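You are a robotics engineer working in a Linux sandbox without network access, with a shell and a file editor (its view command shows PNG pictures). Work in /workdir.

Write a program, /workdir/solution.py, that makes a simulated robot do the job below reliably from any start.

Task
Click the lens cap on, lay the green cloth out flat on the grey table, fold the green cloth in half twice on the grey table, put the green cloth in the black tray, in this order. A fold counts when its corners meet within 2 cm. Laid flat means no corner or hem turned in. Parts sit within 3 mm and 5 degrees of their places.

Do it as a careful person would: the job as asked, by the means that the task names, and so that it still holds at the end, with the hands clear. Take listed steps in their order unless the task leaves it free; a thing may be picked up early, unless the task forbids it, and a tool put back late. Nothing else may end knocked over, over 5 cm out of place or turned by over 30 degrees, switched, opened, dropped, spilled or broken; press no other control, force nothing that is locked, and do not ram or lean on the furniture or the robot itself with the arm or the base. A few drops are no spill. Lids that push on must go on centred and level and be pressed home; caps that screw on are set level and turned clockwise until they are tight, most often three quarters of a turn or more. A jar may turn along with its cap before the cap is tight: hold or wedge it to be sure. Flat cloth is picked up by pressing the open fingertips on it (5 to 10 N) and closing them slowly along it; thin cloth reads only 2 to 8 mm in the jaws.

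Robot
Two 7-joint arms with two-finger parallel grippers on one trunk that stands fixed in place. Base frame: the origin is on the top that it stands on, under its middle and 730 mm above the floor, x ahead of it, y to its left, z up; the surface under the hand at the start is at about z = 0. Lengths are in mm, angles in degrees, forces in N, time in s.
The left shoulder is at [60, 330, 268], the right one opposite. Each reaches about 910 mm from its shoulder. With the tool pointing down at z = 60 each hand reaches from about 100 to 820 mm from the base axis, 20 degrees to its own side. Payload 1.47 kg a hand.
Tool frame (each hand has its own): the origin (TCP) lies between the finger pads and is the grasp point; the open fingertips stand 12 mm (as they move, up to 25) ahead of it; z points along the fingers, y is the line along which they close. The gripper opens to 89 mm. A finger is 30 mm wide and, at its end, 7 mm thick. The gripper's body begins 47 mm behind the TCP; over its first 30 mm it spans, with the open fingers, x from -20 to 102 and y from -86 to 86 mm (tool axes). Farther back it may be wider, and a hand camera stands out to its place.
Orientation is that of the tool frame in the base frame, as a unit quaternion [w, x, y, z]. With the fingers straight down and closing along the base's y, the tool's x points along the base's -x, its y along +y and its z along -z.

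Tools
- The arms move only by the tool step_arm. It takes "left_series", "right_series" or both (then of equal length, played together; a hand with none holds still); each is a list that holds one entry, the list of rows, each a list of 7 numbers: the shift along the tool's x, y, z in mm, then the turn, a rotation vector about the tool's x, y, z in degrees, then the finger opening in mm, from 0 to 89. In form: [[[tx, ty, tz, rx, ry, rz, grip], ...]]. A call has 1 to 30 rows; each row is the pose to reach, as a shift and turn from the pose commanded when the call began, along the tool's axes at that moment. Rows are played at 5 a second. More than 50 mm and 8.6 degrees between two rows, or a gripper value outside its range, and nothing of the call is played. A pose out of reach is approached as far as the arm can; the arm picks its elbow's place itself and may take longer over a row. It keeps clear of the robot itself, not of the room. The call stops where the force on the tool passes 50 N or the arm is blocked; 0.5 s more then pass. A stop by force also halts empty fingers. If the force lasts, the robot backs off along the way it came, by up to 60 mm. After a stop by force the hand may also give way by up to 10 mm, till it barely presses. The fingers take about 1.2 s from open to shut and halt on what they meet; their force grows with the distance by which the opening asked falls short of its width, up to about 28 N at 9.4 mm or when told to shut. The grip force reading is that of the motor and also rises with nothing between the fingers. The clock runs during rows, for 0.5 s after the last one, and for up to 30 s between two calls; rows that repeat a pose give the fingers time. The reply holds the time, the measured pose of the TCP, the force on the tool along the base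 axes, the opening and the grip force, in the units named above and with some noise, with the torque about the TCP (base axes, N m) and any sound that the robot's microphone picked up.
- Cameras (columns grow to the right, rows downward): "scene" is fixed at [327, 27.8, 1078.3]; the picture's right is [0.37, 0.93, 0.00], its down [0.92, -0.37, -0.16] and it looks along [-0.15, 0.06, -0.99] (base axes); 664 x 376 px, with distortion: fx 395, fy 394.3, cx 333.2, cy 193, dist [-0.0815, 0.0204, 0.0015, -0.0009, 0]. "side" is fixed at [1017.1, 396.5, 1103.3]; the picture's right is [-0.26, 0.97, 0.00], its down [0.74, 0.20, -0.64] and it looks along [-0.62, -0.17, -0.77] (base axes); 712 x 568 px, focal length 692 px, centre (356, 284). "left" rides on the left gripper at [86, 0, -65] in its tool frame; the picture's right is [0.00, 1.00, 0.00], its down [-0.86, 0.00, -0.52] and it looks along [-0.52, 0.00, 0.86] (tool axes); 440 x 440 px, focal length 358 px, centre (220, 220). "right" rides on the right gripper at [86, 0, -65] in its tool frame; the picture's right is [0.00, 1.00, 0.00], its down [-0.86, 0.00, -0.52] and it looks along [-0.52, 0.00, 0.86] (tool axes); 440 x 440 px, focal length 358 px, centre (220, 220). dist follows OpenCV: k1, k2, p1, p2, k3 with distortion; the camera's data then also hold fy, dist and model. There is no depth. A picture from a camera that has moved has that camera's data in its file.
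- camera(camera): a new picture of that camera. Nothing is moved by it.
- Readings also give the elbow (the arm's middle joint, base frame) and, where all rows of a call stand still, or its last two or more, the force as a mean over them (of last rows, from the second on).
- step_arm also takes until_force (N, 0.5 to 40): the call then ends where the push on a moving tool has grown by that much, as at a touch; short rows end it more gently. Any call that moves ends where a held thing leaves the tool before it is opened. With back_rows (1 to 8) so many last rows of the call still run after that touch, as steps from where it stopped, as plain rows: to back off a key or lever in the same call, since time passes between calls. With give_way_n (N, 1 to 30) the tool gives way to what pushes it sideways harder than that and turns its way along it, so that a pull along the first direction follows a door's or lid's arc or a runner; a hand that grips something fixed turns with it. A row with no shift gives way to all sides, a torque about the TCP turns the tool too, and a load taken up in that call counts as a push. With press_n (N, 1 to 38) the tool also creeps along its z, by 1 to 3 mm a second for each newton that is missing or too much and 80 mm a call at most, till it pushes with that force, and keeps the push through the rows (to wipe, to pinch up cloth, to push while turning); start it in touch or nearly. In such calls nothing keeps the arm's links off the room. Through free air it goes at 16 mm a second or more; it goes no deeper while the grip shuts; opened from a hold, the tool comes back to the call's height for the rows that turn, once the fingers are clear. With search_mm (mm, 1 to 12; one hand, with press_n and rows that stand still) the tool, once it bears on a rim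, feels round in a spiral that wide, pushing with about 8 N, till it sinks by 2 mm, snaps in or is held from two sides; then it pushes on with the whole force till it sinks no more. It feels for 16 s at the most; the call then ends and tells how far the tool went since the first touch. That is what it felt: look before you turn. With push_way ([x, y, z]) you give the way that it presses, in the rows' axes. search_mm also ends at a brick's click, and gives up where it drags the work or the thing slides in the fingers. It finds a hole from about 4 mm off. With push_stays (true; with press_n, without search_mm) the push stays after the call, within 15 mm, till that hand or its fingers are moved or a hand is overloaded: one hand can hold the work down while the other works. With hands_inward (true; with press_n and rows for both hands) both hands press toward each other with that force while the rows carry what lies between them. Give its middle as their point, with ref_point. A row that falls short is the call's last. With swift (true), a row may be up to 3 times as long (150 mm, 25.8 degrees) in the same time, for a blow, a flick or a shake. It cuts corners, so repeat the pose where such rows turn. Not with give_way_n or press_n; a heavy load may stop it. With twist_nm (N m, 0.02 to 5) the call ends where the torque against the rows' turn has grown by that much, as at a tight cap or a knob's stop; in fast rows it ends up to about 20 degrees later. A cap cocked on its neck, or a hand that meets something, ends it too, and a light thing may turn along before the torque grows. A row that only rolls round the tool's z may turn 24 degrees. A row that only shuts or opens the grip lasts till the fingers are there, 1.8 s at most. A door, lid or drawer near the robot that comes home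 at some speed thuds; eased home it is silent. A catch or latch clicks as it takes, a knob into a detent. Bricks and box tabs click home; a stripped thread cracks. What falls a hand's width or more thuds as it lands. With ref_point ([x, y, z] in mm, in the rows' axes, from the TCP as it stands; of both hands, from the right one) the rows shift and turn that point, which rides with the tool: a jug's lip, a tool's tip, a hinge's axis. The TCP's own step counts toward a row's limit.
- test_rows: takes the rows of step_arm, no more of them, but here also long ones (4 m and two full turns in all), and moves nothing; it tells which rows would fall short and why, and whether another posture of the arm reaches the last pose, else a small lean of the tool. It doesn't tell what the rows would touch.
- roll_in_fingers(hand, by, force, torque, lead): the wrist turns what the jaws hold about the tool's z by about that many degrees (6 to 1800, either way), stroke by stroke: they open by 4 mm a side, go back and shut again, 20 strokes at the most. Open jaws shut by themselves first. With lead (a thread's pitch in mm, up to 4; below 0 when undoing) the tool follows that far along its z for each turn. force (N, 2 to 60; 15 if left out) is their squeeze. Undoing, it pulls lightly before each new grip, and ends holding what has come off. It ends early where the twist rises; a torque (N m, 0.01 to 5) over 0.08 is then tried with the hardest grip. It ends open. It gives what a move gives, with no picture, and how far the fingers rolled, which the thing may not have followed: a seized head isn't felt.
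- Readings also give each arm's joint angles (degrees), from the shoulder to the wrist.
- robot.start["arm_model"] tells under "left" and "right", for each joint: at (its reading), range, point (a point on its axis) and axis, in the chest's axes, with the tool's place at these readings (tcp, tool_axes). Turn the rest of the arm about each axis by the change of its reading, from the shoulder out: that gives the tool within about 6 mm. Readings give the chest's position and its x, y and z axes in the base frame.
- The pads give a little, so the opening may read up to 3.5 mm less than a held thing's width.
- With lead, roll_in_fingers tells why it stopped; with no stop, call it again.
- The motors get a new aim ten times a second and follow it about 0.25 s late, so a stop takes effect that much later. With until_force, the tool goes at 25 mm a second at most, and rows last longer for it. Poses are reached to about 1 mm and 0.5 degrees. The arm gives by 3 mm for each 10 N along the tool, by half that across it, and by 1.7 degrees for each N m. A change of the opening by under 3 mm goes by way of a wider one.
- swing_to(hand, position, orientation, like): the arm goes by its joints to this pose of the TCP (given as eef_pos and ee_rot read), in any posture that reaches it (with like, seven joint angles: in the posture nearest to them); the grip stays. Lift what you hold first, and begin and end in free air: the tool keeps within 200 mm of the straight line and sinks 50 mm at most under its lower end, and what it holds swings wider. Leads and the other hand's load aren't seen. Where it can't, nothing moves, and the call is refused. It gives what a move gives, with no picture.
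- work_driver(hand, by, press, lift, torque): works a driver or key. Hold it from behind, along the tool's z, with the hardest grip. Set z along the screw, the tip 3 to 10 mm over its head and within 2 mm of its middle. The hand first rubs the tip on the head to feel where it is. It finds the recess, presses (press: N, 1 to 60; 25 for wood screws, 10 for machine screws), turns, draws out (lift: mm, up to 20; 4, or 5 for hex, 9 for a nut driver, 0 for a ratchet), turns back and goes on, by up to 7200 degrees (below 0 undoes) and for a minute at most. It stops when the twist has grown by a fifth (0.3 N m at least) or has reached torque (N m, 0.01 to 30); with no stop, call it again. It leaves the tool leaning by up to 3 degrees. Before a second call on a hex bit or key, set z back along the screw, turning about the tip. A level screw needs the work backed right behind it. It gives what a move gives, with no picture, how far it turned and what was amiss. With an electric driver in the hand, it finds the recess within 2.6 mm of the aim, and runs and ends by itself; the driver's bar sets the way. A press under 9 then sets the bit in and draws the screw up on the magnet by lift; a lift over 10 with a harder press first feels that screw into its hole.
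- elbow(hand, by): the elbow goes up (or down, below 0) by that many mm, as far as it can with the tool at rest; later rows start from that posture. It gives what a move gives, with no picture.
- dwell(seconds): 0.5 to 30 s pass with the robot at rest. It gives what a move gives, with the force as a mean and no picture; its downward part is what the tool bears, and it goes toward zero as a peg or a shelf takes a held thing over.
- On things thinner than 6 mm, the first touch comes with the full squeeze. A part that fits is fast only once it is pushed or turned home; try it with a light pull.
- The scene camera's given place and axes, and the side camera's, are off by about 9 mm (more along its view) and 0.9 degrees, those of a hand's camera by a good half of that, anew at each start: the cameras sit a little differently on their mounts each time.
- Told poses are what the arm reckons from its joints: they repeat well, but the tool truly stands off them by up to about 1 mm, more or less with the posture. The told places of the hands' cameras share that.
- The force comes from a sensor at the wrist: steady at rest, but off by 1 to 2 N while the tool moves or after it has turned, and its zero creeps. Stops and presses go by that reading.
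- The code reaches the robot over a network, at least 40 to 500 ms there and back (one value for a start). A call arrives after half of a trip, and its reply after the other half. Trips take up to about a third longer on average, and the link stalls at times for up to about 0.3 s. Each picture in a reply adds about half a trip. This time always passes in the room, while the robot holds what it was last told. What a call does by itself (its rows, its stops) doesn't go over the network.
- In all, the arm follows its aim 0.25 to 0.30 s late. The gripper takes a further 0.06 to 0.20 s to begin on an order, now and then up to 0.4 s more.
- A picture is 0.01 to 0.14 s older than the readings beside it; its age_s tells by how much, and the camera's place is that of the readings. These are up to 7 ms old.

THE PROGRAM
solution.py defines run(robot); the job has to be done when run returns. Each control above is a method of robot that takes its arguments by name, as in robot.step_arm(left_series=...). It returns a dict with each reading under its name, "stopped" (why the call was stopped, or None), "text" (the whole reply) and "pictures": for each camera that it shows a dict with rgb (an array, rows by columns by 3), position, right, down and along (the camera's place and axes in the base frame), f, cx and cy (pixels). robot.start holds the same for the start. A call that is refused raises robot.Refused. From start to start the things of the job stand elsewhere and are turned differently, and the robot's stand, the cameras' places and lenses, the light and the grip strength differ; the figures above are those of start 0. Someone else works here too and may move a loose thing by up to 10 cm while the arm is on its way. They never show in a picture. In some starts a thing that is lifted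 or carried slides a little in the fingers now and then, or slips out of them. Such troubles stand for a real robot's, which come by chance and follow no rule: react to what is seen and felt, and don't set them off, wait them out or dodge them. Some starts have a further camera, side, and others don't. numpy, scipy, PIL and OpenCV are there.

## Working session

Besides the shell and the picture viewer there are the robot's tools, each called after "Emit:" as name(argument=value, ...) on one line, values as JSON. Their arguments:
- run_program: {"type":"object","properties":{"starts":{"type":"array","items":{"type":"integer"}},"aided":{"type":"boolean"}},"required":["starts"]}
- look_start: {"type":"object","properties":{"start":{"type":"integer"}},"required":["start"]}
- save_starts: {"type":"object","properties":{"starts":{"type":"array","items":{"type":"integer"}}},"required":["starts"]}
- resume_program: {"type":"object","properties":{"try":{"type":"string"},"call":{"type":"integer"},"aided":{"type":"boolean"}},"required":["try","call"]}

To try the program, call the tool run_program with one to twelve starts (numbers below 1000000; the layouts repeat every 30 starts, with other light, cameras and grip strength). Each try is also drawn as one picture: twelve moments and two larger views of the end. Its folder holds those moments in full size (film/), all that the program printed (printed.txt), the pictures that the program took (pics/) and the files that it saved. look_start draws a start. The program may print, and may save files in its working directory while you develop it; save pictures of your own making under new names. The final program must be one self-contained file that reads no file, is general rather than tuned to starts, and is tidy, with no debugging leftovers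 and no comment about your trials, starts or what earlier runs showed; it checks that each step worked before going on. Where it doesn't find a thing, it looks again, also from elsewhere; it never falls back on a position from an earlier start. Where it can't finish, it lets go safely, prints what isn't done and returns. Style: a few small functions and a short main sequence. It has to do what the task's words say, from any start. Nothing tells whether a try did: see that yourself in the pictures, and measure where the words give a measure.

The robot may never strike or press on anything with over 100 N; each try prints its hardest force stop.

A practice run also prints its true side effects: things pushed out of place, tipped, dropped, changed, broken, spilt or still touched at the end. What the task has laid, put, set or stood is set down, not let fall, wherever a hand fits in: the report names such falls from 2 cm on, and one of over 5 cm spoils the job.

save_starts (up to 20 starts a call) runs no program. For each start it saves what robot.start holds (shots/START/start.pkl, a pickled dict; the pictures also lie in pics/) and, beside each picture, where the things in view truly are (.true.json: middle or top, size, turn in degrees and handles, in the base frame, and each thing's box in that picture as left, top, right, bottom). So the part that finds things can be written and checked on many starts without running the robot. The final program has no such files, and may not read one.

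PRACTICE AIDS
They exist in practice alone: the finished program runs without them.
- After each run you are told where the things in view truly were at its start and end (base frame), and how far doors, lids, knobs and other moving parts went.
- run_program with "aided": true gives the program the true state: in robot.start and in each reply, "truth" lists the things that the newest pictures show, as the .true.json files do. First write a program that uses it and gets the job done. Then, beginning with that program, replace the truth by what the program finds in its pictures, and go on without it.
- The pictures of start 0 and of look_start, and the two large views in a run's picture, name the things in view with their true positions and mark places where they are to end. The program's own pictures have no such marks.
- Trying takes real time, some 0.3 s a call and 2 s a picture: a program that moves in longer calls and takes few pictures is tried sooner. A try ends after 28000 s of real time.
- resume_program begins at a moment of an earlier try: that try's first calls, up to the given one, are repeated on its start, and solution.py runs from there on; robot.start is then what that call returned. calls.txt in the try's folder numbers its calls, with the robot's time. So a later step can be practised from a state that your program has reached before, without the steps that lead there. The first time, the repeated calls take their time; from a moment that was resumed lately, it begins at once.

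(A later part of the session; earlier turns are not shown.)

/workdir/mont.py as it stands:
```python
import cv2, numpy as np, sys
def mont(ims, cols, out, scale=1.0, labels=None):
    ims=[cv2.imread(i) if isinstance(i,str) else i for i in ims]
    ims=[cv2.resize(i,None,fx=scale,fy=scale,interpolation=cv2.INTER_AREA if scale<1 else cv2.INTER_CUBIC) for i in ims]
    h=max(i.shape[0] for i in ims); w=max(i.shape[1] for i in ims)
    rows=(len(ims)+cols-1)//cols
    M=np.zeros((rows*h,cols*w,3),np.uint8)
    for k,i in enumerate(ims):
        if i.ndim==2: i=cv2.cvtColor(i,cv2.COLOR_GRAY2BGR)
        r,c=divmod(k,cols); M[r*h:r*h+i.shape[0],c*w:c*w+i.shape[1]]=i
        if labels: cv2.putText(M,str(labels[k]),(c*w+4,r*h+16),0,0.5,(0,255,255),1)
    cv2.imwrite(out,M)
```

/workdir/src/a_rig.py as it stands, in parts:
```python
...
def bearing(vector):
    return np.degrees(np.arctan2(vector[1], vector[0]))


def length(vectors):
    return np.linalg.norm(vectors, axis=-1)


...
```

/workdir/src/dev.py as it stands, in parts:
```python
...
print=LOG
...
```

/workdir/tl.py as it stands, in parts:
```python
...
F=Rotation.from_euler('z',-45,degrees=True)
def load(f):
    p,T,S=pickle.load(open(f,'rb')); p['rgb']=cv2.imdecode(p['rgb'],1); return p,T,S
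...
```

```bash
cd /workdir && cat src/f_main.py src/dev.py ed.py rs.sh sm.py ft.py lm.py; ls ex runs | head -80
```

```text
# ---------------------------------------------------------------- the job

def persist(tries, step, rig, *arguments, recover=None):
    """Do a step, and after a setback do it again."""
    for remaining in range(tries - 1, -1, -1):
        try:
            return step(rig, *arguments)
        except Setback as setback:
            if not remaining:
                raise
            print("Trying again:", setback)
            if recover:
                recover(rig, *arguments)


def fold_and_put_away(rig, room):
    put_in_tray(rig, room, fold_twice(rig, room, spread_cloth(rig, room)))


def let_go(rig):
    """Lower what the hands hold until it rests, open them and lift them clear."""
    for hand in filter(rig.holds, HANDS):
        rig.go(hand, Pose(at(rig.place(hand), 30)), until_force=5)
        rig.go(hand, Pose(grip=rig.gap(hand) + 25))
    rig.rise(170)


def run(robot):
    rig = Rig(robot)
    to_do = ["click the cap on", "spread the cloth, fold it and put it in the tray", "slide the tray back"]
    try:
        room = persist(3, explore, rig)
        persist(8, cap_lens, rig, room)
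        to_do.pop(0)
        persist(TRIES, fold_and_put_away, rig, room, recover=set_down)
        to_do.pop(0)
        persist(3, return_tray, rig, room, recover=set_down)
    except Setback as setback:
        print(f"Gave up, as {setback}. Not done: {'; '.join(to_do)}.")
        let_go(rig)

# ======== practice wrapper
import builtins, pickle, time, traceback
def LOG(*a):
    with open('log.txt','a') as f: builtins.print('#',*a,file=f)
def _w(s):
    with open('log.txt','a') as f: f.write(s+'\n')
print=LOG
_F=Rotation.from_euler('z',-45,degrees=True)
class Spy:
    def __init__(s,r):
        s.r=r; s.start=r.start; s.Refused=r.Refused; s.T={}; s.n=0; s.t0=time.time(); s.see(r.start); s.pic=None
        global SPY; SPY=s
    def see(s,rep):
        for x in rep.get('truth') or []: s.T[x['name']]=x
    def own(s):
        t=s.T.get('green cloth')
        return (_F.apply(t['own_corners']).round().astype(int).tolist(),t['lies_open'],t['top_z']) if t else None
    def __getattr__(s,name):
        def f(**kw):
            try: rep=getattr(s.r,name)(**kw)
            except s.r.Refused as e:
                _w(f'REFUSED {name} {e}'); raise
            s.n+=1; s.see(rep)
            opt={k:v for k,v in kw.items() if not k.endswith('series') and k not in('position','orientation','like','push_way')}
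            hs=[h for h in HANDS if h+'_series' in kw or kw.get('hand')==h]
            if name=='camera':
                s.pic=rep['pictures'][kw['camera']]; _w(f"{s.n} cam {kw['camera']}")
                p=dict(s.pic); p['rgb']=cv2.imencode('.png',np.asarray(p['rgb']))[1]
                pickle.dump((p,dict(s.T),{k:v for k,v in s.last.items() if k not in('pictures','truth','text')}),open(f"p{s.n:03d}_{kw['camera']}.pkl",'wb'))
            elif name!='test_rows':
                s.last=rep
                for h in hs: _w(f"{s.n} [{time.time()-s.t0:.0f}s t={rep['t']}] {h} {_F.apply(rep[h+'_eef_pos']).round(1).tolist()} F {_F.apply(rep[h+'_wrist_force']).round(1).tolist()} T {_F.apply(rep[h+'_ft_torque']).round(2).tolist()} gap {rep[h+'_finger_gap']} {rep[h+'_finger_force']} q {np.round(rep[h+'_joint angles']).astype(int).tolist()} E {_F.apply(rep[h+'_elbow']).round().astype(int).tolist()} {opt or ''}")
            e=[l for l in rep['text'].split('\n') if not l.startswith(('left_','right_','chest','t:','left joints allow','right joints allow','taken','stops so far','hardest press'))]
            if e: _w(f'{s.n}  >> '+' | '.join(e).replace("the force on the tool changed by as much as was asked; the commanded pose now lies on the row's line, as far along as the tool got","felt"))
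            return rep
        return f
def DEBUG(cloth,hold,tag):
    o=SPY.own()
    im=np.nan_to_num(cloth.image)[...,::-1].astype(np.uint8).copy()
    P=lambda p: tuple(np.round(np.array(p[:2])-cloth.origin).astype(int).tolist())
    if hold:
        for h,p in hold.poses(0).items():
            c=(p.place+p.turn.apply([0,0,TIP]))[:2]
            A=axes(bearing(p.turn.apply([1,0,0])))
            for k in(-hold.opening/2-3,hold.opening/2+3): cv2.line(im,P(c+(-15,k)@A),P(c+(15,k)@A),(255,0,0) if h==LEFT else (0,0,255),3)
    d=''
    if o:
        for c in o[0]: cv2.circle(im,P(c),6,(0,255,255),1)
        c=np.array(o[0],float)
        if tag.startswith(('fold','tray')): d=np.sort([length(c[i]-c[j]) for i in range(4) for j in range(i)]).round().astype(int).tolist()
    im=im[::-1][100:620].copy()
    cv2.putText(im,f'{SPY.n} {tag} {cloth.spread:.2f}',(60,im.shape[0]-12),0,1.2,(0,255,255),2)
    cv2.imwrite(f'd{SPY.n:03d}.jpg',im)
    _w(f'CLOTH {SPY.n} t={SPY.last["t"]:.0f} {tag} sp {cloth.spread:.2f} | {o} {d}')
def PEEK(rig,tag,hands=0):
    if SPY.T and PEEKS:
        rig.call('camera',camera='side' if 'side' in SPY.start['pictures'] else 'scene'); c=np.array(SPY.own()[0]); _w(f'PEEK {SPY.n} {tag} {SPY.own()} max {length(c[:,None]-c).max():.0f}')
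        for h in HANDS if hands else ():
            p=rig.call('camera',camera=h)['pictures'][h]
            cv2.imwrite(f'c{SPY.n:03d}_{tag}_{h[0]}.png',np.asarray(p['rgb'])[...,::-1])
BIAS=lambda:0
def CHECK(ok,why):
    if not ok: LOG('CHECK FAILS',why)
_run=run
def run(robot):
    global VARIANT,NIP
    s=Spy(robot); s.last=robot.start; VARIANT=int(abs(robot.start['right_eef_pos'][2])*10)
    try: _run(s)
    except Exception: LOG('CRASH',traceback.format_exc())

import re
def sub(f,a,b,n=1):
    s=open(f).read(); assert s.count(a)>=1,(f,a); assert n!=1 or s.count(a)==1,('many',a); open(f,'w').write(s.replace(a,b))
def fn(f,name,new):
    """replace a top-level def/class (or method, if name starts with spaces)"""
    s=open(f).read(); ind=len(name)-len(name.lstrip()); p=' '*ind
    m=re.search(rf'^{p}(def|class) {name.strip()}\b.*?(?=^ {{0,{ind}}}\S|\Z)',s,re.S|re.M); assert m,name
    old=m.group(0); tail=old[len(old.rstrip('\n')):]
    open(f,'w').write(s[:m.start()]+(new.strip('\n')+tail if new else '')+s[m.end():])
#!/usr/bin/env bash
# rs.sh RUN_startN ex/file.py : practice build for a resume; the file defines trial(rig, room)
bash mk.sh "$3"
python3 - "$1" "$2" <<'P'
import sys,re
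t=open(f'runs/{sys.argv[1]}/log.txt').read()
err=[float(v) for v in re.search(r'# mount \[([^\]]*)\]',t)[1].split()][:6]
yaw,edge,end=map(float,re.search(r'# table (\S+) (\S+) (\S+)',t).groups())
open('solution.py','a').write(f'''
def _run(robot):
    rig=Rig(robot); rig.use_frame({yaw}); rig.camera_error=np.array({err})
    LOG('mount',rig.camera_error); LOG('table',{yaw},{edge},{end})
    rig.grip={{h:(SHUT if rig.gap(h)<12 else rig.grip[h]) for h in HANDS}}
    try: rig.call('camera',camera='side'); SPY.start['pictures']={{'side':0}}
    except Setback: pass
    rig.call('camera',camera='scene')
    T=SPY.T; tray=T.get('black tray') or T['cloth tray']
    room=Room({edge},{end},at(rig.frame.apply(tray.get('centre') or tray['top']),tray['yaw']-{yaw}))
    room.tray_home=np.array([440.,-150,0]); room.lens=rig.frame.apply((T.get('camera lens') or dict(centre=[192,286,30]))['centre'])
    trial(rig,room)
'''+open(sys.argv[2]).read())
P
python3 -c "import solution"
import sys,glob,re
run=sys.argv[1]
st=sys.argv[2].split(',') if len(sys.argv)>2 else sorted((d.split('start')[1] for d in glob.glob(f'runs/{run}_*')),key=int)
for s in st:
    o=[]
    for l in open(f'runs/{run}_start{s}/log.txt'):
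        m=re.match(r'CLOTH (\d+) t=(\d+) (\S+).* sp (\S+) \| (.*)',l)
        if m:
            n,t,tag,sp,r=m.groups()
            if tag=='fold-edge': o.append('e')
            elif tag in('fold1','fold2','tray'):
                d=re.search(r'\) \[(.*)\]',r); d=d[1].split(', ') if d else ['?']*6
                o.append(f"{tag.upper()}@{n}[{','.join(d[:2] if tag=='fold1' else d[-1:])}]")
            elif tag in('flat','last'): o.append(f'{tag.upper()}@{n},t{t}')
            else: o.append(f'{tag}{sp[1:] if sp[0]=="0" else sp}')
        elif re.match(r'# (Trying|Gave|CRASH|CHECK)',l): o.append('<'+l[2:].strip().replace('Trying again: ','').replace('the ','')[:50]+'>')
        elif 'REFUSED' in l or ('>>' in l and not re.search('felt|in reach|snap|fall short',l)): o.append('{'+l.strip()[:70]+'}')
    print(s,':',' '.join(o))
import sys,glob,re,numpy as np
np.set_printoptions(linewidth=200)
rows={1:[],2:[]}
for run in sys.argv[1].split(','):
  for d in sorted(glob.glob(f'runs/{run}_*')):
    st={}
    for l in open(d+'/log.txt'):
        m=re.match(r'(PEEK \d+ (\S+)|CLOTH \d+ \S+ (\S+).*\|) \((\[\[.*\]\])',l)
        g=re.match(r'# gaps (\S+) (\S+) F',l)
        if g: gaps=g.groups()
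        if not m: continue
        tag=m[2] or m[3]; c=np.array(eval(m[4]),float); st[tag]=c
        if tag in('fold1','fold2'):
            u=st['under']; o=np.argsort(u[:,1]); near=sorted(o[:2],key=lambda i:u[i,0]); far=sorted(o[2:],key=lambda i:u[i,0])
            groups=[([near[0]],[far[0]]),([near[1]],[far[1]])] if tag=='fold1' else [(near,far)]
            r=[]
            for n,f in groups:
                r+=[-325.3-u[n,1].mean(),u[n,2].min(),(st['clamped']-u)[f,1].mean(),(st['down']-u)[f,1].mean(),(c-u)[f,1].mean(),*(c[n].mean(0)-c[f].mean(0))]
            rows[int(tag[-1])].append((d[5:],gaps,r))
for k in rows:
    print('fold',k,'  over droop | far dy: clamped down end | err x y z')
    for d,g,r in rows[k]+[('mean',('',''),np.mean([x[2] for x in rows[k]],0)),('sd',('',''),np.std([x[2] for x in rows[k]],0))]:
        print(f'{d:13s} {g[0]:>4} {g[1]:>4} ',' '.join(f'{v:4.0f}'+(' |' if i%8 in(1,4) else ' ||' if i%8==7 else '') for i,v in enumerate(r)))
from tl import *
import re
for d in sorted(glob.glob(f'runs/{sys.argv[1]}_*')):
    last={}; o=[]
    for f in sorted(glob.glob(d+'/p*.pkl')):
        p,T,S=pickle.load(open(f,'rb'))
        for name in ('camera lens','black tray'):
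            if name in T:
                c=F.apply(T[name]['centre'])[:2].round().astype(int)
                if name not in last or abs(c-last[name]).max()>3: o.append(f"{name[-4:]}@{f.split('/p')[1][:3]}{c.tolist()}"); last[name]=c
    q=[(int(m[2].split(',')[3]),m[1]) for m in re.finditer(r'(\d+) \[.*?\] left .* q \[(.*?)\]',open(d+'/log.txt').read())]
    print(d[5:],*o,'minq4',min(q))
ex:
cur.py
e1.py
e2.py
e3.py
e4.py
e5.py
e6.py
f1.py
f2.py
f3.py
k1.py
k2.py
lib0.py
lib2.py
lib3.py
libc.py
m7.py
m8.py
s1.py
s2.py
s3.py
s4.py

runs:
003_start4
004_start4
005_start0
005_start14
005_start27
005_start8
006_start0
006_start1
006_start10
006_start13
006_start14
006_start15
006_start17
006_start2
006_start4
006_start6
006_start7
006_start9
007_start15
008_start15
009_start15
010_start15
011_start15
012_start0
012_start1
012_start12
012_start13
012_start15
012_start17
012_start2
012_start22
012_start3
012_start4
012_start5
012_start9
013_start0
013_start11
013_start13
013_start14
013_start15
013_start18
013_start2
013_start25
013_start28
013_start3
013_start4
013_start6
014_start0
014_start11
014_start14
014_start15
014_start16
014_start2
014_start22
014_start24
```

```bash
cd /workdir && python3 sm.py 031; sed -n 1,75p runs/031_start48/log.txt | cut -c1-260
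```

```text
42 : corner.27 tips.37 <cloth is not in fingers> tips.36 <cloth is not in fingers> tips.36 tips.53 hem.83 FLAT@154,t300 e FOLD1@178[6,16] {181  >> the left upper arm leant on something, up to 40 N | stopped in} e FOLD2@206[17] {207  >> the left upper arm leant on something, up to 80 N | stopped in} {213  >> stopped in row 3 (left hand): the held thing left the tool; th} e e TRAY@243[16]
43 : <cap is not in fingers> tips.25 tips.42 tips.42 tips.50 tips.60 hem.64 FLAT@173,t366 e FOLD1@197[7,9] {200  >> the left upper arm leant on something, up to 82 N | stopped in} {202  >> the left upper arm leant on something, up to 24 N} e FOLD2@225[10] {226  >> the left upper arm leant on something, up to 90 N | stopped in} e TRAY@254[19]
44 : <cap is not in fingers> tips.28 hem.71 FLAT@115,t227 e FOLD1@139[4,20] {142  >> the left upper arm leant on something, up to 85 N | stopped in} e FOLD2@167[20] {168  >> the left upper arm leant on something, up to 74 N | stopped in} {174  >> stopped in row 3 (left hand): the held thing left the tool; th} e TRAY@197[18]
45 : tips.21 <cloth is not in fingers> tips.22 <cloth is not in fingers> tips.22 {92  >> stopped in row 3 (left hand): the held thing left the tool; the} <cloth is not in fingers> corner.22 tips.35 {119  >> stopped in row 3 (right hand): the held thing left the tool; t} <cloth is not in fingers> tips.36 tips.46 tips.54 tips.57 tips.42 corner.51 <cloth is not in fingers> corner.51 <cloth is not in fingers> tips.51 tips.67 hem.82 iron1.01 FLAT@292,t541 e FOLD1@316[12,14] {319  >> the left upper arm leant on something, up to 282 N | stopped i} {321  >> the left upper arm leant on something, up to 30 N} e FOLD2@344[17] {345  >> the left upper arm leant on something, up to 85 N | stopped in} {351  >> stopped in row 3 (left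 hand): the held thing left the tool; th} e TRAY@374[19]
46 : tips.25 <cloth is not in fingers> tips.27 tips.79 hem.79 FLAT@134,t227 e FOLD1@158[6,15] {161  >> the left upper arm leant on something, up to 63 N | stopped in} e FOLD2@186[10] {187  >> the left upper arm leant on something, up to 136 N | stopped i} {189  >> the left upper arm leant on something, up to 6 N} e TRAY@215[20]
47 : tips.21 tips.47 hem.85 FLAT@112,t195 e FOLD1@136[10,11] {139  >> the left upper arm leant on something, up to 62 N | stopped in} e FOLD2@164[10] {165  >> the left upper arm leant on something, up to 86 N | stopped in} e e e TRAY@207[16]
48 : {25  >> left hand out of reach, approached as far as the arm can: row 1} {26  >> left hand out of reach, approached as far as the arm can: row 1} <fingers met something> {41  >> left hand out of reach, approached as far as the arm can: row 1} {42  >> left hand out of reach, approached as far as the arm can: row 1} <fingers met something> {57  >> left hand out of reach, approached as far as the arm can: row 1} {58  >> left hand out of reach, approached as far as the arm can: row 1} <fingers met something> {73  >> left hand out of reach, approached as far as the arm can: row 1} {74  >> left hand out of reach, approached as far as the arm can: row 1} <fingers met something> {89  >> left hand out of reach, approached as far as the arm can: row 1} {90  >> left hand out of reach, approached as far as the arm can: row 1} <fingers met something> {105  >> left hand out of reach, approached as far as the arm can: row } {106  >> left hand out of reach, approached as far as the arm can: row } <fingers met something> {121  >> left hand out of reach, approached as far as the arm can: row } {122  >> left hand out of reach, approached as far as the arm can: row } <fingers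 met something> {137  >> left hand out of reach, approached as far as the arm can: row } {138  >> left hand out of reach, approached as far as the arm can: row } <Gave up, as fingers met something. Not done: click>
49 : tips.27 tips.32 hem.85 FLAT@114,t214 e FOLD1@138[5,7] {141  >> the left upper arm leant on something, up to 68 N | stopped in} e FOLD2@166[12] {167  >> the left upper arm leant on something, up to 58 N | stopped in} {173  >> stopped in row 3 (left hand): the held thing left the tool; th} e e e e TRAY@217[11]
50 : corner.19 tips.30 <cloth is not in fingers> tips.30 tips.33 tips.43 {119  >> stopped in row 2 (left hand): the held thing left the tool; th} <cloth is not in fingers> tips.45 tips.63 tips.72 iron.96 FLAT@185,t389 e FOLD1@209[11,14] {212  >> the left upper arm leant on something, up to 87 N | stopped in} e FOLD2@237[22] {238  >> the left upper arm leant on something, up to 86 N | stopped in} e e {266  >> right hand out of reach, approached as far as the arm can: row} TRAY@273[27]
51 : corner.23 tips.32 tips.52 <cloth is not in fingers> tips.52 <cloth is not in fingers> tips.41 tips.66 hem.86 FLAT@172,t335 e FOLD1@196[7,8] {199  >> the left upper arm leant on something, up to 75 N | stopped in} e FOLD2@224[20] {225  >> the left upper arm leant on something, up to 100 N | stopped i} {231  >> stopped in row 3 (left hand): the held thing left the tool; th} e {239  >> stopped in row 3 (left hand): the held thing left the tool; th} e e e TRAY@276[34] <CHECK FAILS cloth doesn't lie neatly in tray>
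52 : tips.28 hem.72 FLAT@99,t175 e FOLD1@123[6,7] {126  >> the left upper arm leant on something, up to 294 N | stopped i} {128  >> the left upper arm leant on something, up to 47 N} e FOLD2@151[10] {152  >> the left upper arm leant on something, up to 86 N | stopped in} {158  >> stopped in row 3 (left hand): the held thing left the tool; th} e TRAY@181[13]
53 : tips.19 tips.48 hem.87 FLAT@112,t240 e FOLD1@136[9,11] {139  >> the left upper arm leant on something, up to 77 N | stopped in} e FOLD2@164[19] {165  >> the left upper arm leant on something, up to 146 N | stopped i} e e TRAY@200[117] <CHECK FAILS cloth doesn't lie neatly in tray>
1 [3s t=3.4] right [42.6, -508.6, 299.7] F [-0.1, -0.1, -0.2] T [0.02, -0.02, 0.01] gap 88.9 0.1 q [1, -29, 0, 132, 0, 77, 0] E [-260, -208, 549] {'hand': 'right'}
2 [6s t=6.5] left [514.2, 23.8, 514.5] F [0.7, -0.4, 0.1] T [0.07, 0.08, -0.01] gap 88.9 0.1 q [-10, -34, 0, 102, 0, 101, 0] E [178, 260, 541] {'hand': 'left'}
3 cam left
4 [9s t=8.8] left [300.7, -99.6, 513.8] F [0.2, -0.5, 0.0] T [0.08, 0.03, -0.02] gap 88.9 0.1 q [39, -34, 0, 102, 0, 101, 0] E [264, 309, 541] {'hand': 'left'}
5 cam left
6 [13s t=11.6] left [560.4, -97.8, 509.8] F [0.6, -0.6, 0.1] T [0.1, 0.08, -0.03] gap 88.9 0.0 q [53, -7, -58, 75, 14, 109, -89] E [321, 192, 562] 
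7 cam left
8 [17s t=14.5] left [494.5, -85.5, 510.1] F [0.4, -0.5, -0.1] T [0.08, 0.06, -0.02] gap 88.9 0.1 q [32, -33, -17, 104, -7, 89, -9] E [263, 307, 542] 
9 cam left
10 [20s t=17.5] left [456.9, -141.8, 511.1] F [-0.1, -0.4, 0.4] T [0.08, 0.01, 0.01] gap 88.9 0.2 q [15, -17, 10, 90, -15, 100, 67] E [250, 217, 563] 
11 cam left
# mount [ 7.0000e-02  3.9200e+00  2.7100e+00  3.8000e-01 -2.2000e-01 -6.2000e-01
  4.5507e+02  2.6031e+02  1.6262e+02  2.7097e+02] [-0.1  0.   0.   0.  -0.  -0.  -0.1  0.  -0.  -0.2  0.   0.1  0.1  0.1
  0.1 -0. ]
# table 45.0 -324 655
# tray [ 431.6 -127.5   11. ] 0.49
12 [27s t=21.8] left [514.4, 24.0, 513.6] F [0.1, -0.6, 0.1] T [0.09, 0.02, -0.01] gap 88.9 0.1 q [-10, -34, 0, 102, 0, 101, 0] E [179, 260, 541] {'hand': 'left'}
13 cam left
# lens [412.  84.   0.] 0.55 0.04
14 [31s t=25.5] left [450.9, 52.9, 161.2] F [0.4, -0.4, -0.4] T [0.08, 0.04, 0.0] gap 88.9 0.1 q [-8, -14, 1, 143, 0, 84, 0] E [259, 203, 565] 
15 cam left
16 [35s t=28.5] left [515.1, 23.5, 513.0] F [0.3, -0.7, 0.1] T [0.11, 0.04, -0.01] gap 88.9 0.0 q [-9, -34, -1, 102, 0, 101, 1] E [181, 262, 541] {'hand': 'left'}
17 cam left
18 [40s t=33.0] left [320.0, 28.8, 132.6] F [0.4, -0.4, -0.8] T [0.12, 0.05, 0.02] gap 88.9 0.1 q [9, -24, 21, 156, 6, 80, -7] E [216, 241, 556] 
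19 cam left
20  >> left hand would fall short: row 1 (row 1: the arm would meet the robot's body; short by 21.0 mm and 11.0 degrees; no clear posture reaches the last pose from here)
21  >> left hand would fall short: row 1 (row 1: the arm would meet the robot's body; short by 31.0 mm and 20.0 degrees; no clear posture reaches the last pose from here)
22  >> every row is in reach
23 [46s t=36.9] left [303.8, 76.2, 100.7] F [0.3, -0.6, -0.5] T [0.11, -0.0, 0.03] gap 74.2 0.0 q [30, -39, 27, 171, 2, 75, -29] E [213, 329, 524] 
24 cam left
25 [48s t=38.3] left [303.9, 76.1, 99.8] F [0.5, -0.6, -0.4] T [0.13, 0.03, 0.05] gap 74.2 0.0 q [30, -39, 27, 171, 2, 74, -29] E [213, 327, 525] 
25  >> left hand out of reach, approached as far as the arm can: row 1 (row 1: the arm would meet the robot's body; short by 16.0 mm and 0.0 degrees)
26 [49s t=39.3] left [303.9, 76.1, 99.9] F [0.0, 0.1, 0.0] T [-0.02, 0.01, -0.01] gap 74.2 0.1 q [30, -39, 27, 171, 2, 74, -29] E [213, 327, 525] {'until_force': 4}
26  >> left hand out of reach, approached as far as the arm can: row 1 (row 1: the arm would meet the robot's body; short by 36.0 mm and 0.0 degrees)
27 [51s t=40.9] left [303.9, 76.1, 99.9] F [0.0, 0.1, 0.0] T [-0.01, 0.0, -0.01] gap 74.2 0.1 q [30, -39, 27, 171, 2, 74, -29] E [213, 327, 525] 
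# Trying again: the fingers met something
28 [54s t=44.1] left [514.6, 22.7, 513.6] F [0.2, -0.1, -0.1] T [0.0, 0.04, 0.0] gap 74.2 0.0 q [-9, -34, 0, 102, 0, 101, 0] E [180, 260, 541] {'hand': 'left'}
29 cam left
# lens [411.  84.   0.] 0.51 0.04
30 [59s t=48.6] left [450.2, 54.0, 161.9] F [-0.2, 0.1, -0.1] T [-0.01, -0.02, -0.01] gap 74.2 0.1 q [-8, -15, 1, 144, 0, 84, 0] E [257, 204, 565] 
31 cam left
32 [62s t=51.6] left [514.9, 23.6, 513.1] F [0.4, -0.5, 0.2] T [0.07, 0.06, -0.01] gap 74.2 0.1 q [-10, -34, 0, 102, 0, 101, 0] E [179, 259, 541] {'hand': 'left'}
33 cam left
34 [67s t=55.4] left [321.5, 27.4, 130.5] F [-0.4, 0.1, -0.3] T [0.01, -0.04, -0.02] gap 74.2 0.1 q [9, -23, 21, 155, 6, 80, -7] E [219, 237, 557] 
35 cam left
36  >> left hand would fall short: row 1 (row 1: the arm would meet the robot's body; short by 16.0 mm and 8.0 degrees; no clear posture reaches the last pose from here)
37  >> left hand would fall short: row 1 (row 1: the arm would meet the robot's body; short by 24.0 mm and 15.0 degrees; no clear posture reaches the last pose from here)
38  >> every row is in reach
39 [72s t=59.3] left [303.3, 75.2, 102.0] F [0.0, 0.1, -0.2] T [0.0, 0.0, -0.02] gap 74.2 0.0 q [29, -40, 29, 171, 4, 75, -30] E [208, 332, 521] 
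40 cam left
41 [74s t=60.8] left [303.6, 74.9, 99.2] F [-0.4, -0.2, -0.2] T [0.04, -0.05, -0.01] gap 74.2 0.1 q [29, -40, 29, 171, 4, 74, -30] E [209, 329, 523] 
41  >> left hand out of reach, approached as far as the arm can: row 1 (row 1: the arm would meet the robot's body; short by 14.0 mm and 0.0 degrees)
42 [75s t=61.8] left [303.6, 74.9, 99.3] F [0.0, 0.0, -0.2] T [0.01, -0.01, 0.0] gap 74.2 0.1 q [29, -40, 29, 171, 4, 74, -30] E [209, 330, 523] {'until_force': 4}
42  >> left hand out of reach, approached as far as the arm can: row 1 (row 1: the arm would meet the robot's body; short by 36.0 mm and 0.0 degrees)
43 [77s t=63.4] left [303.5, 75.0, 99.3] F [0.2, 0.2, 0.0] T [-0.02, 0.02, 0.01] gap 74.2 0.1 q [29, -40, 29, 171, 4, 74, -30] E [209, 330, 523] 
# Trying again: the fingers met something
44 [79s t=65.9] left [514.1, 23.7, 514.6] F [0.4, 0.1, 0.3] T [0.0, 0.06, -0.02] gap 74.2 0.1 q [-9, -34, -1, 101, 0, 101, 1] E [180, 261, 541] {'hand': 'left'}
45 cam left
# lens [413.  83.   0.] 0.56 0.05
46 [83s t=69.6] left [452.4, 52.2, 160.8] F [0.3, -0.0, 0.1] T [-0.01, 0.02, 0.03] gap 74.2 0.0 q [-7, -14, 0, 143, 0, 84, 0] E [262, 202, 565] 
47 cam left
48 [87s t=72.6] left [514.1, 23.5, 512.6] F [0.3, -0.0, 0.2] T [-0.01, 0.04, -0.01] gap 74.2 0.0 q [-10, -34, 0, 102, 0, 101, 0] E [178, 260, 541] {'hand': 'left'}
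49 cam left
50 [91s t=77.0] left [320.2, 27.8, 132.8] F [-0.0, -0.4, 0.1] T [0.05, 0.01, -0.01] gap 74.2 0.1 q [9, -24, 21, 156, 6, 80, -7] E [217, 240, 556] 
51 cam left
52  >> left hand would fall short: row 1 (row 1: the arm would meet the robot's body; short by 18.0 mm and 10.0 degrees; no clear posture reaches the last pose from here)
53  >> left hand would fall short: row 1 (row 1: the arm would meet the robot's body; short by 27.0 mm and 17.0 degrees; no clear posture reaches the last pose from here)
54  >> every row is in reach
55 [96s t=80.1] left [305.2, 75.4, 100.7] F [0.1, 0.1, 0.4] T [-0.02, 0.01, 0.01] gap 74.2 0.0 q [29, -40, 28, 171, 3, 74, -30] E [209, 329, 523] 
56 cam left
57 [99s t=81.5] left [304.1, 75.2, 99.2] F [0.1, 0.3, -0.1] T [-0.04, 0.01, 0.0] gap 74.2 0.1 q [29, -39, 29, 171, 3, 74, -30] E [210, 326, 525] 
57  >> left hand out of reach, approached as far as the arm can: row 1 (row 1: the arm would meet the robot's body; short by 15.0 mm and 0.0 degrees)
58 [99s t=82.5] left [304.1, 75.2, 99.2] F [-0.1, -0.1, 0.0] T [0.01, -0.0, 0.0] gap 74.2 0.0 q [29, -39, 29, 171, 3, 74, -30] E [209, 327, 525] {'until_force': 4}
58  >> left hand out of reach, approached as far as the arm can: row 1 (row 1: the arm would meet the robot's body; short by 36.0 mm and 0.0 degrees)
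59 [101s t=84.2] left [304.1, 75.2, 99.2] F [-0.0, -0.1, -0.2] T [0.04, -0.01, 0.0] gap 74.2 0.0 q [29, -39, 29, 171, 3, 74, -30] E [209, 327, 525] 
```

```bash
cd /workdir && cat kin.py tl.py; cat ex/libc.py; ls runs | grep -E "start18$|start48$"
```

```text
from dv import *
from scipy.spatial.transform import Rotation as Rot
np.set_printoptions(precision=2, suppress=True, linewidth=200)
M=start(0)['arm_model']
def fk(h,q):
    m=M[h]; R=np.eye(3); t=np.zeros(3); P=[];Ax=[]
    for a,p,ax,qi in zip(m['at'],m['point'],m['axis'],q):
        p=np.array(p); P.append(R@p+t); Ax.append(R@ax)
        r=Rot.from_rotvec(np.array(ax)*np.radians(qi-a)).as_matrix()
        t=t+R@(p-r@p); R=R@r
    return R@m['tcp']+t+[0,0,268], R@np.array(m['tool_axes']).T, np.array(P)+[0,0,268], np.array(Ax)
if __name__=='__main__':
    for h in M: print(*fk(h,[0,0,0,180,0,90,0]),sep='\n')
import pickle,cv2,numpy as np,glob,sys,re
def LOG(*a): pass
for f in ('a_rig','b_see','c_room'): exec(open(f'src/{f}.py').read())
from mont import mont
np.set_printoptions(precision=2,suppress=True,linewidth=200)
F=Rotation.from_euler('z',-45,degrees=True)
def load(f):
    p,T,S=pickle.load(open(f,'rb')); p['rgb']=cv2.imdecode(p['rgb'],1); return p,T,S
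def starts(run): return sorted((int(d.split('start')[1]) for d in glob.glob(f'runs/{run}_*')))
def mount(run,s):
    t=open(f'runs/{run}_start{s}/log.txt').read(); m=re.findall(r'# mount \[([^\]]*)\]',t)
    return np.array(m[-1].split(),float)[:6] if m else np.zeros(6)
def OWN(rig,tag):
    rig.call('camera',camera='side' if 'side' in SPY.start['pictures'] else 'scene'); LOG(tag,SPY.own()); return np.array(SPY.own()[0],float)
def CLOSE(rig,p,tag,heads=(-130,-40),slant=-25,k=3):
    for h in heads:
        rig.rise()
        rig.go(LEFT,viewpoint(at(p,0),175,h,slant)._replace(grip=OPEN))
        v=rig.look(); c=v.project(at(p,0))
        cv2.imwrite(f'c{SPY.n:03d}_{tag}.png',cv2.warpAffine(v.rgb[...,::-1].astype(np.uint8),np.array([[k,0,220-k*c[0]],[0,k,220-k*c[1]]]),(440,440),flags=cv2.INTER_CUBIC))
    LOG(tag,SPY.own())
013_start18
031_start48
```

```bash
cd /workdir && awk '$1>=200 && $1<=243 || /^#|CLOTH|PEEK/' runs/031_start42/log.txt | sed -n '/^200 /,$p' | cut -c1-250 | head -120
```

```text
200 cam side
PEEK 200 down ([[310, -62, 35], [313, -33, 10], [298, -33, 1], [303, -62, 34]], 0.25, 37.0) max 46
# gaps 2.5 2.8
201 [1328s t=399.4] left [448.6, -34.2, 81.9] F [-0.1, 0.0, 0.2] T [-0.01, -0.01, 0.0] gap 30.0 0.1 q [16, -22, -16, 166, 9, 35, 39] E [258, 253, 559] 
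201 [1328s t=399.4] right [316.1, -35.9, 80.2] F [-0.9, -0.8, 0.9] T [0.11, -0.07, 0.06] gap 29.5 0.1 q [73, 22, 0, 119, -34, 29, 55] E [-52, -202, 520] 
202 [1329s t=400.8] left [448.3, -34.5, 149.3] F [-0.4, -0.4, -0.2] T [0.04, -0.03, -0.01] gap 30.0 0.1 q [13, -33, -13, 160, 5, 52, 44] E [223, 296, 542] 
202 [1329s t=400.8] right [316.4, -36.3, 149.9] F [-0.5, -0.5, 0.7] T [0.08, -0.02, 0.03] gap 29.5 0.1 q [71, 14, 3, 117, -28, 37, 48] E [-82, -219, 539] 
203 [1331s t=403.2] right [42.1, -509.4, 300.1] F [0.4, 0.9, -0.4] T [-0.14, 0.07, 0.01] gap 29.5 0.1 q [0, -29, 0, 132, 0, 77, 0] E [-259, -207, 550] {'hand': 'right'}
204 [1333s t=405.4] left [430.5, -116.4, 451.1] F [0.0, 0.0, 0.2] T [-0.01, 0.01, -0.01] gap 30.0 0.1 q [36, -37, -15, 117, -2, 82, -22] E [269, 328, 532] {'hand': 'left'}
205 [1335s t=407.5] left [431.3, -117.2, 451.1] F [-0.1, -0.1, -0.1] T [-0.01, -0.01, -0.01] gap 88.5 0.0 q [36, -37, -15, 117, -2, 82, -22] E [269, 327, 533] 
206 cam left
CLOTH 206 t=408 fold2 sp 0.25 | ([[305, -37, 6], [313, -33, 4], [298, -33, 1], [298, -41, 7]], 0.26, 24.0) [8, 9, 9, 10, 15, 17]
207 [1338s t=410.6] left [384.9, -84.9, 347.5] F [0.3, -0.0, 0.2] T [-0.01, 0.04, -0.03] gap 88.5 0.1 q [34, -50, -10, 141, -3, 73, -18] E [248, 380, 496] 
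207  >> the left upper arm leant on something, up to 80 N | stopped in row 5 (left hand): the arm was blocked (upper arm on something outside); the commanded pose is now the measured one
208 cam left
# rect [151, 157, 157, 160] 4 3
# edge [[-88.3, 317.6], [-78.5, 160.7]] 86.4
209 [1341s t=413.0] left [366.7, -95.5, 133.6] F [-0.1, -0.1, -0.2] T [-0.0, -0.01, 0.0] gap 79.5 0.1 q [45, -27, -18, 158, -11, 48, -51] E [292, 279, 552] 
210 [1343s t=414.6] left [367.1, -95.9, 37.3] F [-0.2, 0.2, 0.1] T [-0.03, -0.03, 0.0] gap 79.5 0.1 q [47, -8, -21, 163, -7, 24, -54] E [295, 182, 565] 
211 [1348s t=416.4] left [367.3, -96.3, 23.5] F [-0.1, 0.1, 0.0] T [-0.02, -0.02, 0.0] gap 79.5 0.2 q [48, -4, -21, 163, -5, 20, -55] E [294, 162, 564] {'press_n': 7}
212 [1386s t=421.0] left [370.4, -293.4, 19.5] F [0.5, 1.8, 7.3] T [0.07, -0.04, -0.03] gap 80.8 2.6 q [53, 26, -19, 123, 15, 33, 28] E [269, 18, 511] {'press_n': 7}
213 [1395s t=422.2] left [370.0, -296.1, 59.9] F [1.2, -2.5, 4.2] T [0.18, 0.13, -0.05] gap 79.5 0.5 q [54, 20, -20, 123, 12, 37, 30] E [271, 43, 526] 
213  >> stopped in row 3 (left hand): the held thing left the tool; the commanded pose is now the measured one
214 [1396s t=423.6] left [369.3, -292.7, 147.1] F [-0.4, 0.1, 0.1] T [-0.04, -0.06, -0.02] gap 79.5 0.1 q [55, 10, -22, 120, 5, 51, 34] E [278, 90, 548] 
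215 [1398s t=425.6] left [431.2, -116.5, 450.6] F [0.4, 0.1, -0.1] T [-0.02, 0.05, -0.02] gap 79.5 0.1 q [37, -38, -15, 117, -2, 81, -22] E [270, 329, 531] {'hand': 'left'}
216 cam left
CLOTH 216 t=426 fold-edge sp 0.25 | ([[308, -350, -1], [304, -341, -1], [303, -349, -17], [312, -356, -3]], 0.26, 24.0) [7, 10, 17, 17, 18, 18]
# edge [[-81.6, -1.8], [75.6, -5.6]] 1.4
217 [1402s t=428.9] left [369.5, -291.5, 133.5] F [0.0, 0.3, -0.3] T [-0.06, -0.01, -0.01] gap 79.5 0.1 q [34, 11, 0, 120, 0, 50, 33] E [297, 86, 546] 
218 [1404s t=430.5] left [368.9, -293.9, 36.9] F [-0.3, 0.1, 0.1] T [-0.04, -0.04, -0.01] gap 79.5 0.0 q [33, 22, 1, 123, 0, 35, 33] E [308, 36, 520] 
219 [1411s t=432.2] left [368.4, -293.2, 22.3] F [-0.0, -0.1, -0.1] T [-0.01, 0.01, -0.01] gap 79.5 0.1 q [33, 24, 1, 123, 0, 33, 33] E [308, 28, 515] {'press_n': 7}
220 [1420s t=433.4] left [370.5, -289.7, 20.3] F [-0.4, -1.1, 2.1] T [-0.0, -0.01, -0.01] gap 80.0 0.9 q [34, 24, 0, 124, 0, 32, 35] E [309, 29, 516] {'press_n': 7}
221 [1426s t=435.0] left [370.9, -288.4, 149.2] F [0.1, -0.3, 0.6] T [0.03, 0.03, -0.01] gap 79.5 0.1 q [33, 9, 1, 120, 0, 51, 35] E [296, 96, 550] 
222 [1428s t=437.2] left [431.1, -116.5, 451.2] F [0.1, -0.5, -0.4] T [0.02, 0.01, -0.01] gap 79.5 0.1 q [36, -37, -14, 117, -2, 81, -22] E [267, 328, 532] {'hand': 'left'}
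223 cam left
CLOTH 223 t=437 fold-edge sp 0.25 | ([[310, -349, 0], [305, -339, 1], [305, -352, -8], [315, -354, -1]], 0.26, 24.0) [7, 10, 11, 12, 16, 18]
# edge [[-80.3, 0.4], [76.9, -1.7]] 0.8
224 [1431s t=439.4] left [330.8, -116.5, 570.8] F [-0.1, -0.1, -0.3] T [-0.01, -0.01, -0.01] gap 79.5 0.1 q [34, -30, -2, 91, 3, 100, -11] E [258, 290, 548] {'hand': 'left'}
225 cam left
# tray [ 121.1 -234.7    0. ] 0.52
226 [1438s t=444.5] left [456.6, -341.6, 45.8] F [-0.3, -0.4, -0.4] T [0.06, -0.05, -0.04] gap 87.5 0.1 q [26, 60, 1, 54, -2, 96, 75] E [365, -75, 369] 
226 [1438s t=444.5] right [323.2, -340.9, 45.5] F [0.0, 0.1, 1.0] T [-0.07, 0.06, 0.0] gap 87.5 0.0 q [10, 24, 20, 125, 54, 32, -59] E [-45, -356, 514] 
227 [1443s t=445.9] left [456.8, -313.5, 1.2] F [-0.4, -0.2, 0.6] T [-0.02, -0.06, -0.04] gap 87.5 0.1 q [25, 56, 1, 69, -2, 85, 74] E [366, -66, 388] 
227 [1443s t=445.9] right [321.9, -312.3, -2.1] F [0.3, -0.0, 1.5] T [-0.08, 0.12, 0.03] gap 87.5 0.1 q [11, 32, 23, 125, 61, 24, -66] E [-18, -366, 493] 
228 cam side
PEEK 228 under ([[310, -348, 1], [305, -339, 2], [305, -352, -7], [315, -354, 1]], 0.26, 24.0) max 18
229 [1487s t=451.9] left [456.2, -346.0, 28.9] F [-0.3, 0.1, 2.7] T [0.1, -0.06, -0.04] gap 6.8 6.8 q [27, 63, 1, 52, -2, 96, 75] E [365, -79, 354] 
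229 [1487s t=451.9] right [323.0, -345.6, 29.3] F [0.1, 0.4, 5.2] T [0.1, 0.13, 0.04] gap 6.8 7.6 q [9, 27, 20, 124, 56, 30, -62] E [-37, -365, 506] 
230 cam side
PEEK 230 clamped ([[313, -343, 26], [308, -341, 16], [310, -347, 27], [317, -346, 33]], 0.24, 33.0) max 20
231 cam left
232 cam right
# gaps 6.8 6.8 F [-0.  0.  3.] [0. 0. 5.]
233 [1542s t=456.3] left [456.7, -216.9, 198.5] F [-0.0, -0.1, 0.1] T [0.01, -0.01, -0.01] gap 6.0 4.4 q [16, 0, 2, 121, 8, 63, 59] E [301, 143, 561] 
233 [1542s t=456.3] right [321.7, -216.4, 196.4] F [-0.6, -0.7, 0.4] T [0.11, -0.06, 0.03] gap 5.2 3.7 q [39, -1, 13, 130, -4, 31, 10] E [-143, -269, 562] 
234 [1569s t=459.6] left [215.3, -159.3, 198.4] F [-0.3, -0.1, -0.2] T [0.02, -0.04, -0.01] gap 6.0 4.8 q [30, -22, 20, 143, 18, 59, 84] E [241, 248, 558] 
234 [1569s t=459.6] right [81.5, -159.7, 196.4] F [-0.5, -0.9, 0.6] T [0.13, -0.03, 0.06] gap 5.2 3.5 q [57, -52, 19, 168, 8, 45, 21] E [-392, -301, 486] 
235 cam side
PEEK 235 hung ([[71, -159, 192], [67, -161, 183], [69, -161, 196], [76, -158, 199]], 0.07, 201.0) max 19
# gaps 6.0 5.2
236 [1628s t=465.4] left [215.4, -281.6, 38.3] F [-0.6, 0.5, 2.6] T [0.08, -0.02, -0.02] gap 6.8 6.9 q [31, 26, 19, 118, 1, 48, 94] E [301, 20, 511] 
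236 [1628s t=465.4] right [82.4, -280.2, 36.8] F [-0.4, 0.4, 7.8] T [0.22, 0.08, 0.02] gap 6.8 8.3 q [93, -41, -91, 173, -95, 19, 49] E [-281, -453, 489] 
237 cam side
PEEK 237 laid ([[71, -278, 30], [69, -279, 21], [70, -282, 34], [78, -279, 38]], 0.22, 41.0) max 19
238 [1652s t=468.3] left [215.5, -305.3, 82.0] F [-0.1, -0.1, -0.1] T [-0.0, -0.03, -0.01] gap 30.0 0.0 q [31, 24, 19, 110, 1, 56, 94] E [299, 25, 514] 
238 [1652s t=468.3] right [81.4, -304.0, 80.8] F [0.1, -0.5, 0.3] T [0.07, 0.04, 0.03] gap 30.5 0.2 q [73, -54, -72, 177, -68, 33, 24] E [-369, -427, 453] 
239 [1654s t=469.4] left [215.8, -304.3, 150.1] F [-0.3, -0.4, -0.2] T [0.04, -0.06, -0.03] gap 30.0 0.1 q [31, 18, 20, 107, 3, 65, 94] E [293, 52, 531] 
239 [1654s t=469.4] right [81.6, -303.2, 150.2] F [-0.2, -0.4, 0.6] T [0.05, 0.02, 0.02] gap 30.5 0.0 q [71, -71, -54, 174, -50, 53, 22] E [-411, -432, 393] 
240 [1656s t=471.8] right [42.8, -509.2, 299.8] F [-0.1, 0.1, -0.7] T [-0.02, 0.01, -0.01] gap 30.5 0.1 q [0, -29, 0, 132, 0, 77, 0] E [-259, -208, 550] {'hand': 'right'}
241 [1658s t=474.9] left [331.1, -116.6, 571.1] F [-0.1, -0.3, 0.3] T [0.04, -0.02, -0.01] gap 30.0 0.0 q [34, -30, -2, 92, 3, 100, -11] E [258, 292, 548] {'hand': 'left'}
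242 [1660s t=476.9] left [331.0, -116.6, 570.6] F [-0.1, -0.1, 0.2] T [0.03, -0.03, -0.01] gap 88.8 0.1 q [34, -30, -2, 92, 3, 100, -11] E [258, 292, 548] 
243 cam left
CLOTH 243 t=477 tray sp 0.27 | ([[69, -300, 10], [66, -292, 8], [68, -305, 6], [74, -305, 12]], 0.25, 32.0) [6, 7, 8, 9, 13, 16]
# rect [156, 160, 162, 165] 8 6
# tray [ 121.1 -234.7   -1. ] 0.52
# tray [ 489.5 -172.1    5. ] 0.57
```

```bash
cd /workdir && cat > t12.py <<'E'
from tl import *
import json
for s in range(30):
    fs=glob.glob(f'shots/{s}/pics/*.true.json')+glob.glob(f'shots/{s}/*.true.json')
    T={}
    for f in fs:
        j=json.load(open(f))
        for x in (j if isinstance(j,list) else j.get('things',[])): T[x['name']]=x
    if not T: print(s,'none'); continue
    g=lambda n: F.apply(T[n].get('centre') or T[n].get('middle') or T[n].get('top'))[:2] if n in T else np.array([np.nan]*2)
    sh=np.array([276,191])
    c,l,t=g('lens cap'),g('camera lens'),g('black tray')
    print(s,'cap',c.round(),round(length(c-sh)),round(bearing(c-sh)),'lens',l.round(),round(length(l-sh)),'d',round(length(c-l)),'tray',t.round())
E
python3 t12.py
```

```text
0 cap [407.  48.] 194 -47 lens [315.  60.] 136 d 93 tray [ 453. -168.]
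1 cap [507. 218.] 233 7 lens [371.  83.] 144 d 192 tray [ 437. -141.]
2 cap [563.  34.] 327 -29 lens [262.  69.] 123 d 303 tray [ 494. -173.]
3 cap [578. 134.] 307 -11 lens [190. -73.] 277 d 439 tray [ 450. -169.]
4 cap [343.  77.] 132 -60 lens [480. 132.] 212 d 148 tray [ 359. -165.]
5 cap [407. 170.] 132 -9 lens [263. -18.] 210 d 237 tray [ 465. -152.]
6 cap [429. 102.] 177 -30 lens [241.  86.] 111 d 188 tray [ 419. -168.]
7 cap [566. 180.] 290 -2 lens [337.  95.] 114 d 244 tray [nan nan]
8 cap [546. 109.] 282 -17 lens [435.  67.] 201 d 119 tray [ 450. -151.]
9 cap [509. 157.] 236 -8 lens [273.  55.] 136 d 257 tray [ 445. -170.]
10 cap [479.  98.] 223 -25 lens [385.  90.] 149 d 94 tray [ 490. -180.]
11 cap [412.  90.] 170 -37 lens [588.  71.] 335 d 177 tray [ 418. -177.]
12 cap [460.  47.] 234 -38 lens [267.  -8.] 199 d 201 tray [ 486. -169.]
13 cap [455. 245.] 187 17 lens [304.  37.] 157 d 257 tray [ 395. -161.]
14 cap [275.  52.] 139 -90 lens [431. 211.] 157 d 223 tray [ 453. -156.]
15 cap [484. 144.] 213 -13 lens [172. 103.] 137 d 315 tray [ 371. -114.]
16 cap [426.  47.] 208 -44 lens [266.  76.] 115 d 163 tray [ 347. -169.]
17 cap [405.  33.] 204 -51 lens [445. 127.] 181 d 102 tray [ 393. -168.]
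18 cap [307.  75.] 120 -75 lens [410.  83.] 172 d 104 tray [ 433. -129.]
19 cap [494. 148.] 222 -11 lens [338.  66.] 139 d 176 tray [ 397. -170.]
20 cap [421. 122.] 160 -25 lens [235.  47.] 150 d 201 tray [ 453. -139.]
21 cap [294.  69.] 123 -82 lens [436.  66.] 203 d 142 tray [ 429. -134.]
22 cap [391.  26.] 201 -55 lens [278. -26.] 217 d 125 tray [ 479. -163.]
23 cap [555. 100.] 294 -18 lens [305.  80.] 115 d 251 tray [ 372. -130.]
24 cap [386.  20.] 204 -57 lens [284.  13.] 178 d 103 tray [ 428. -192.]
25 cap [497. 153.] 224 -10 lens [240.  32.] 163 d 285 tray [487. -93.]
26 cap [500. 104.] 240 -21 lens [337.  87.] 121 d 164 tray [ 453. -180.]
27 cap [519. 165.] 244 -6 lens [397. 134.] 134 d 126 tray [ 440. -163.]
28 cap [177.   6.] 210 -118 lens [493. 163.] 219 d 353 tray [ 440. -141.]
29 cap [492.  48.] 259 -33 lens [306.  52.] 143 d 186 tray [ 452. -166.]
```

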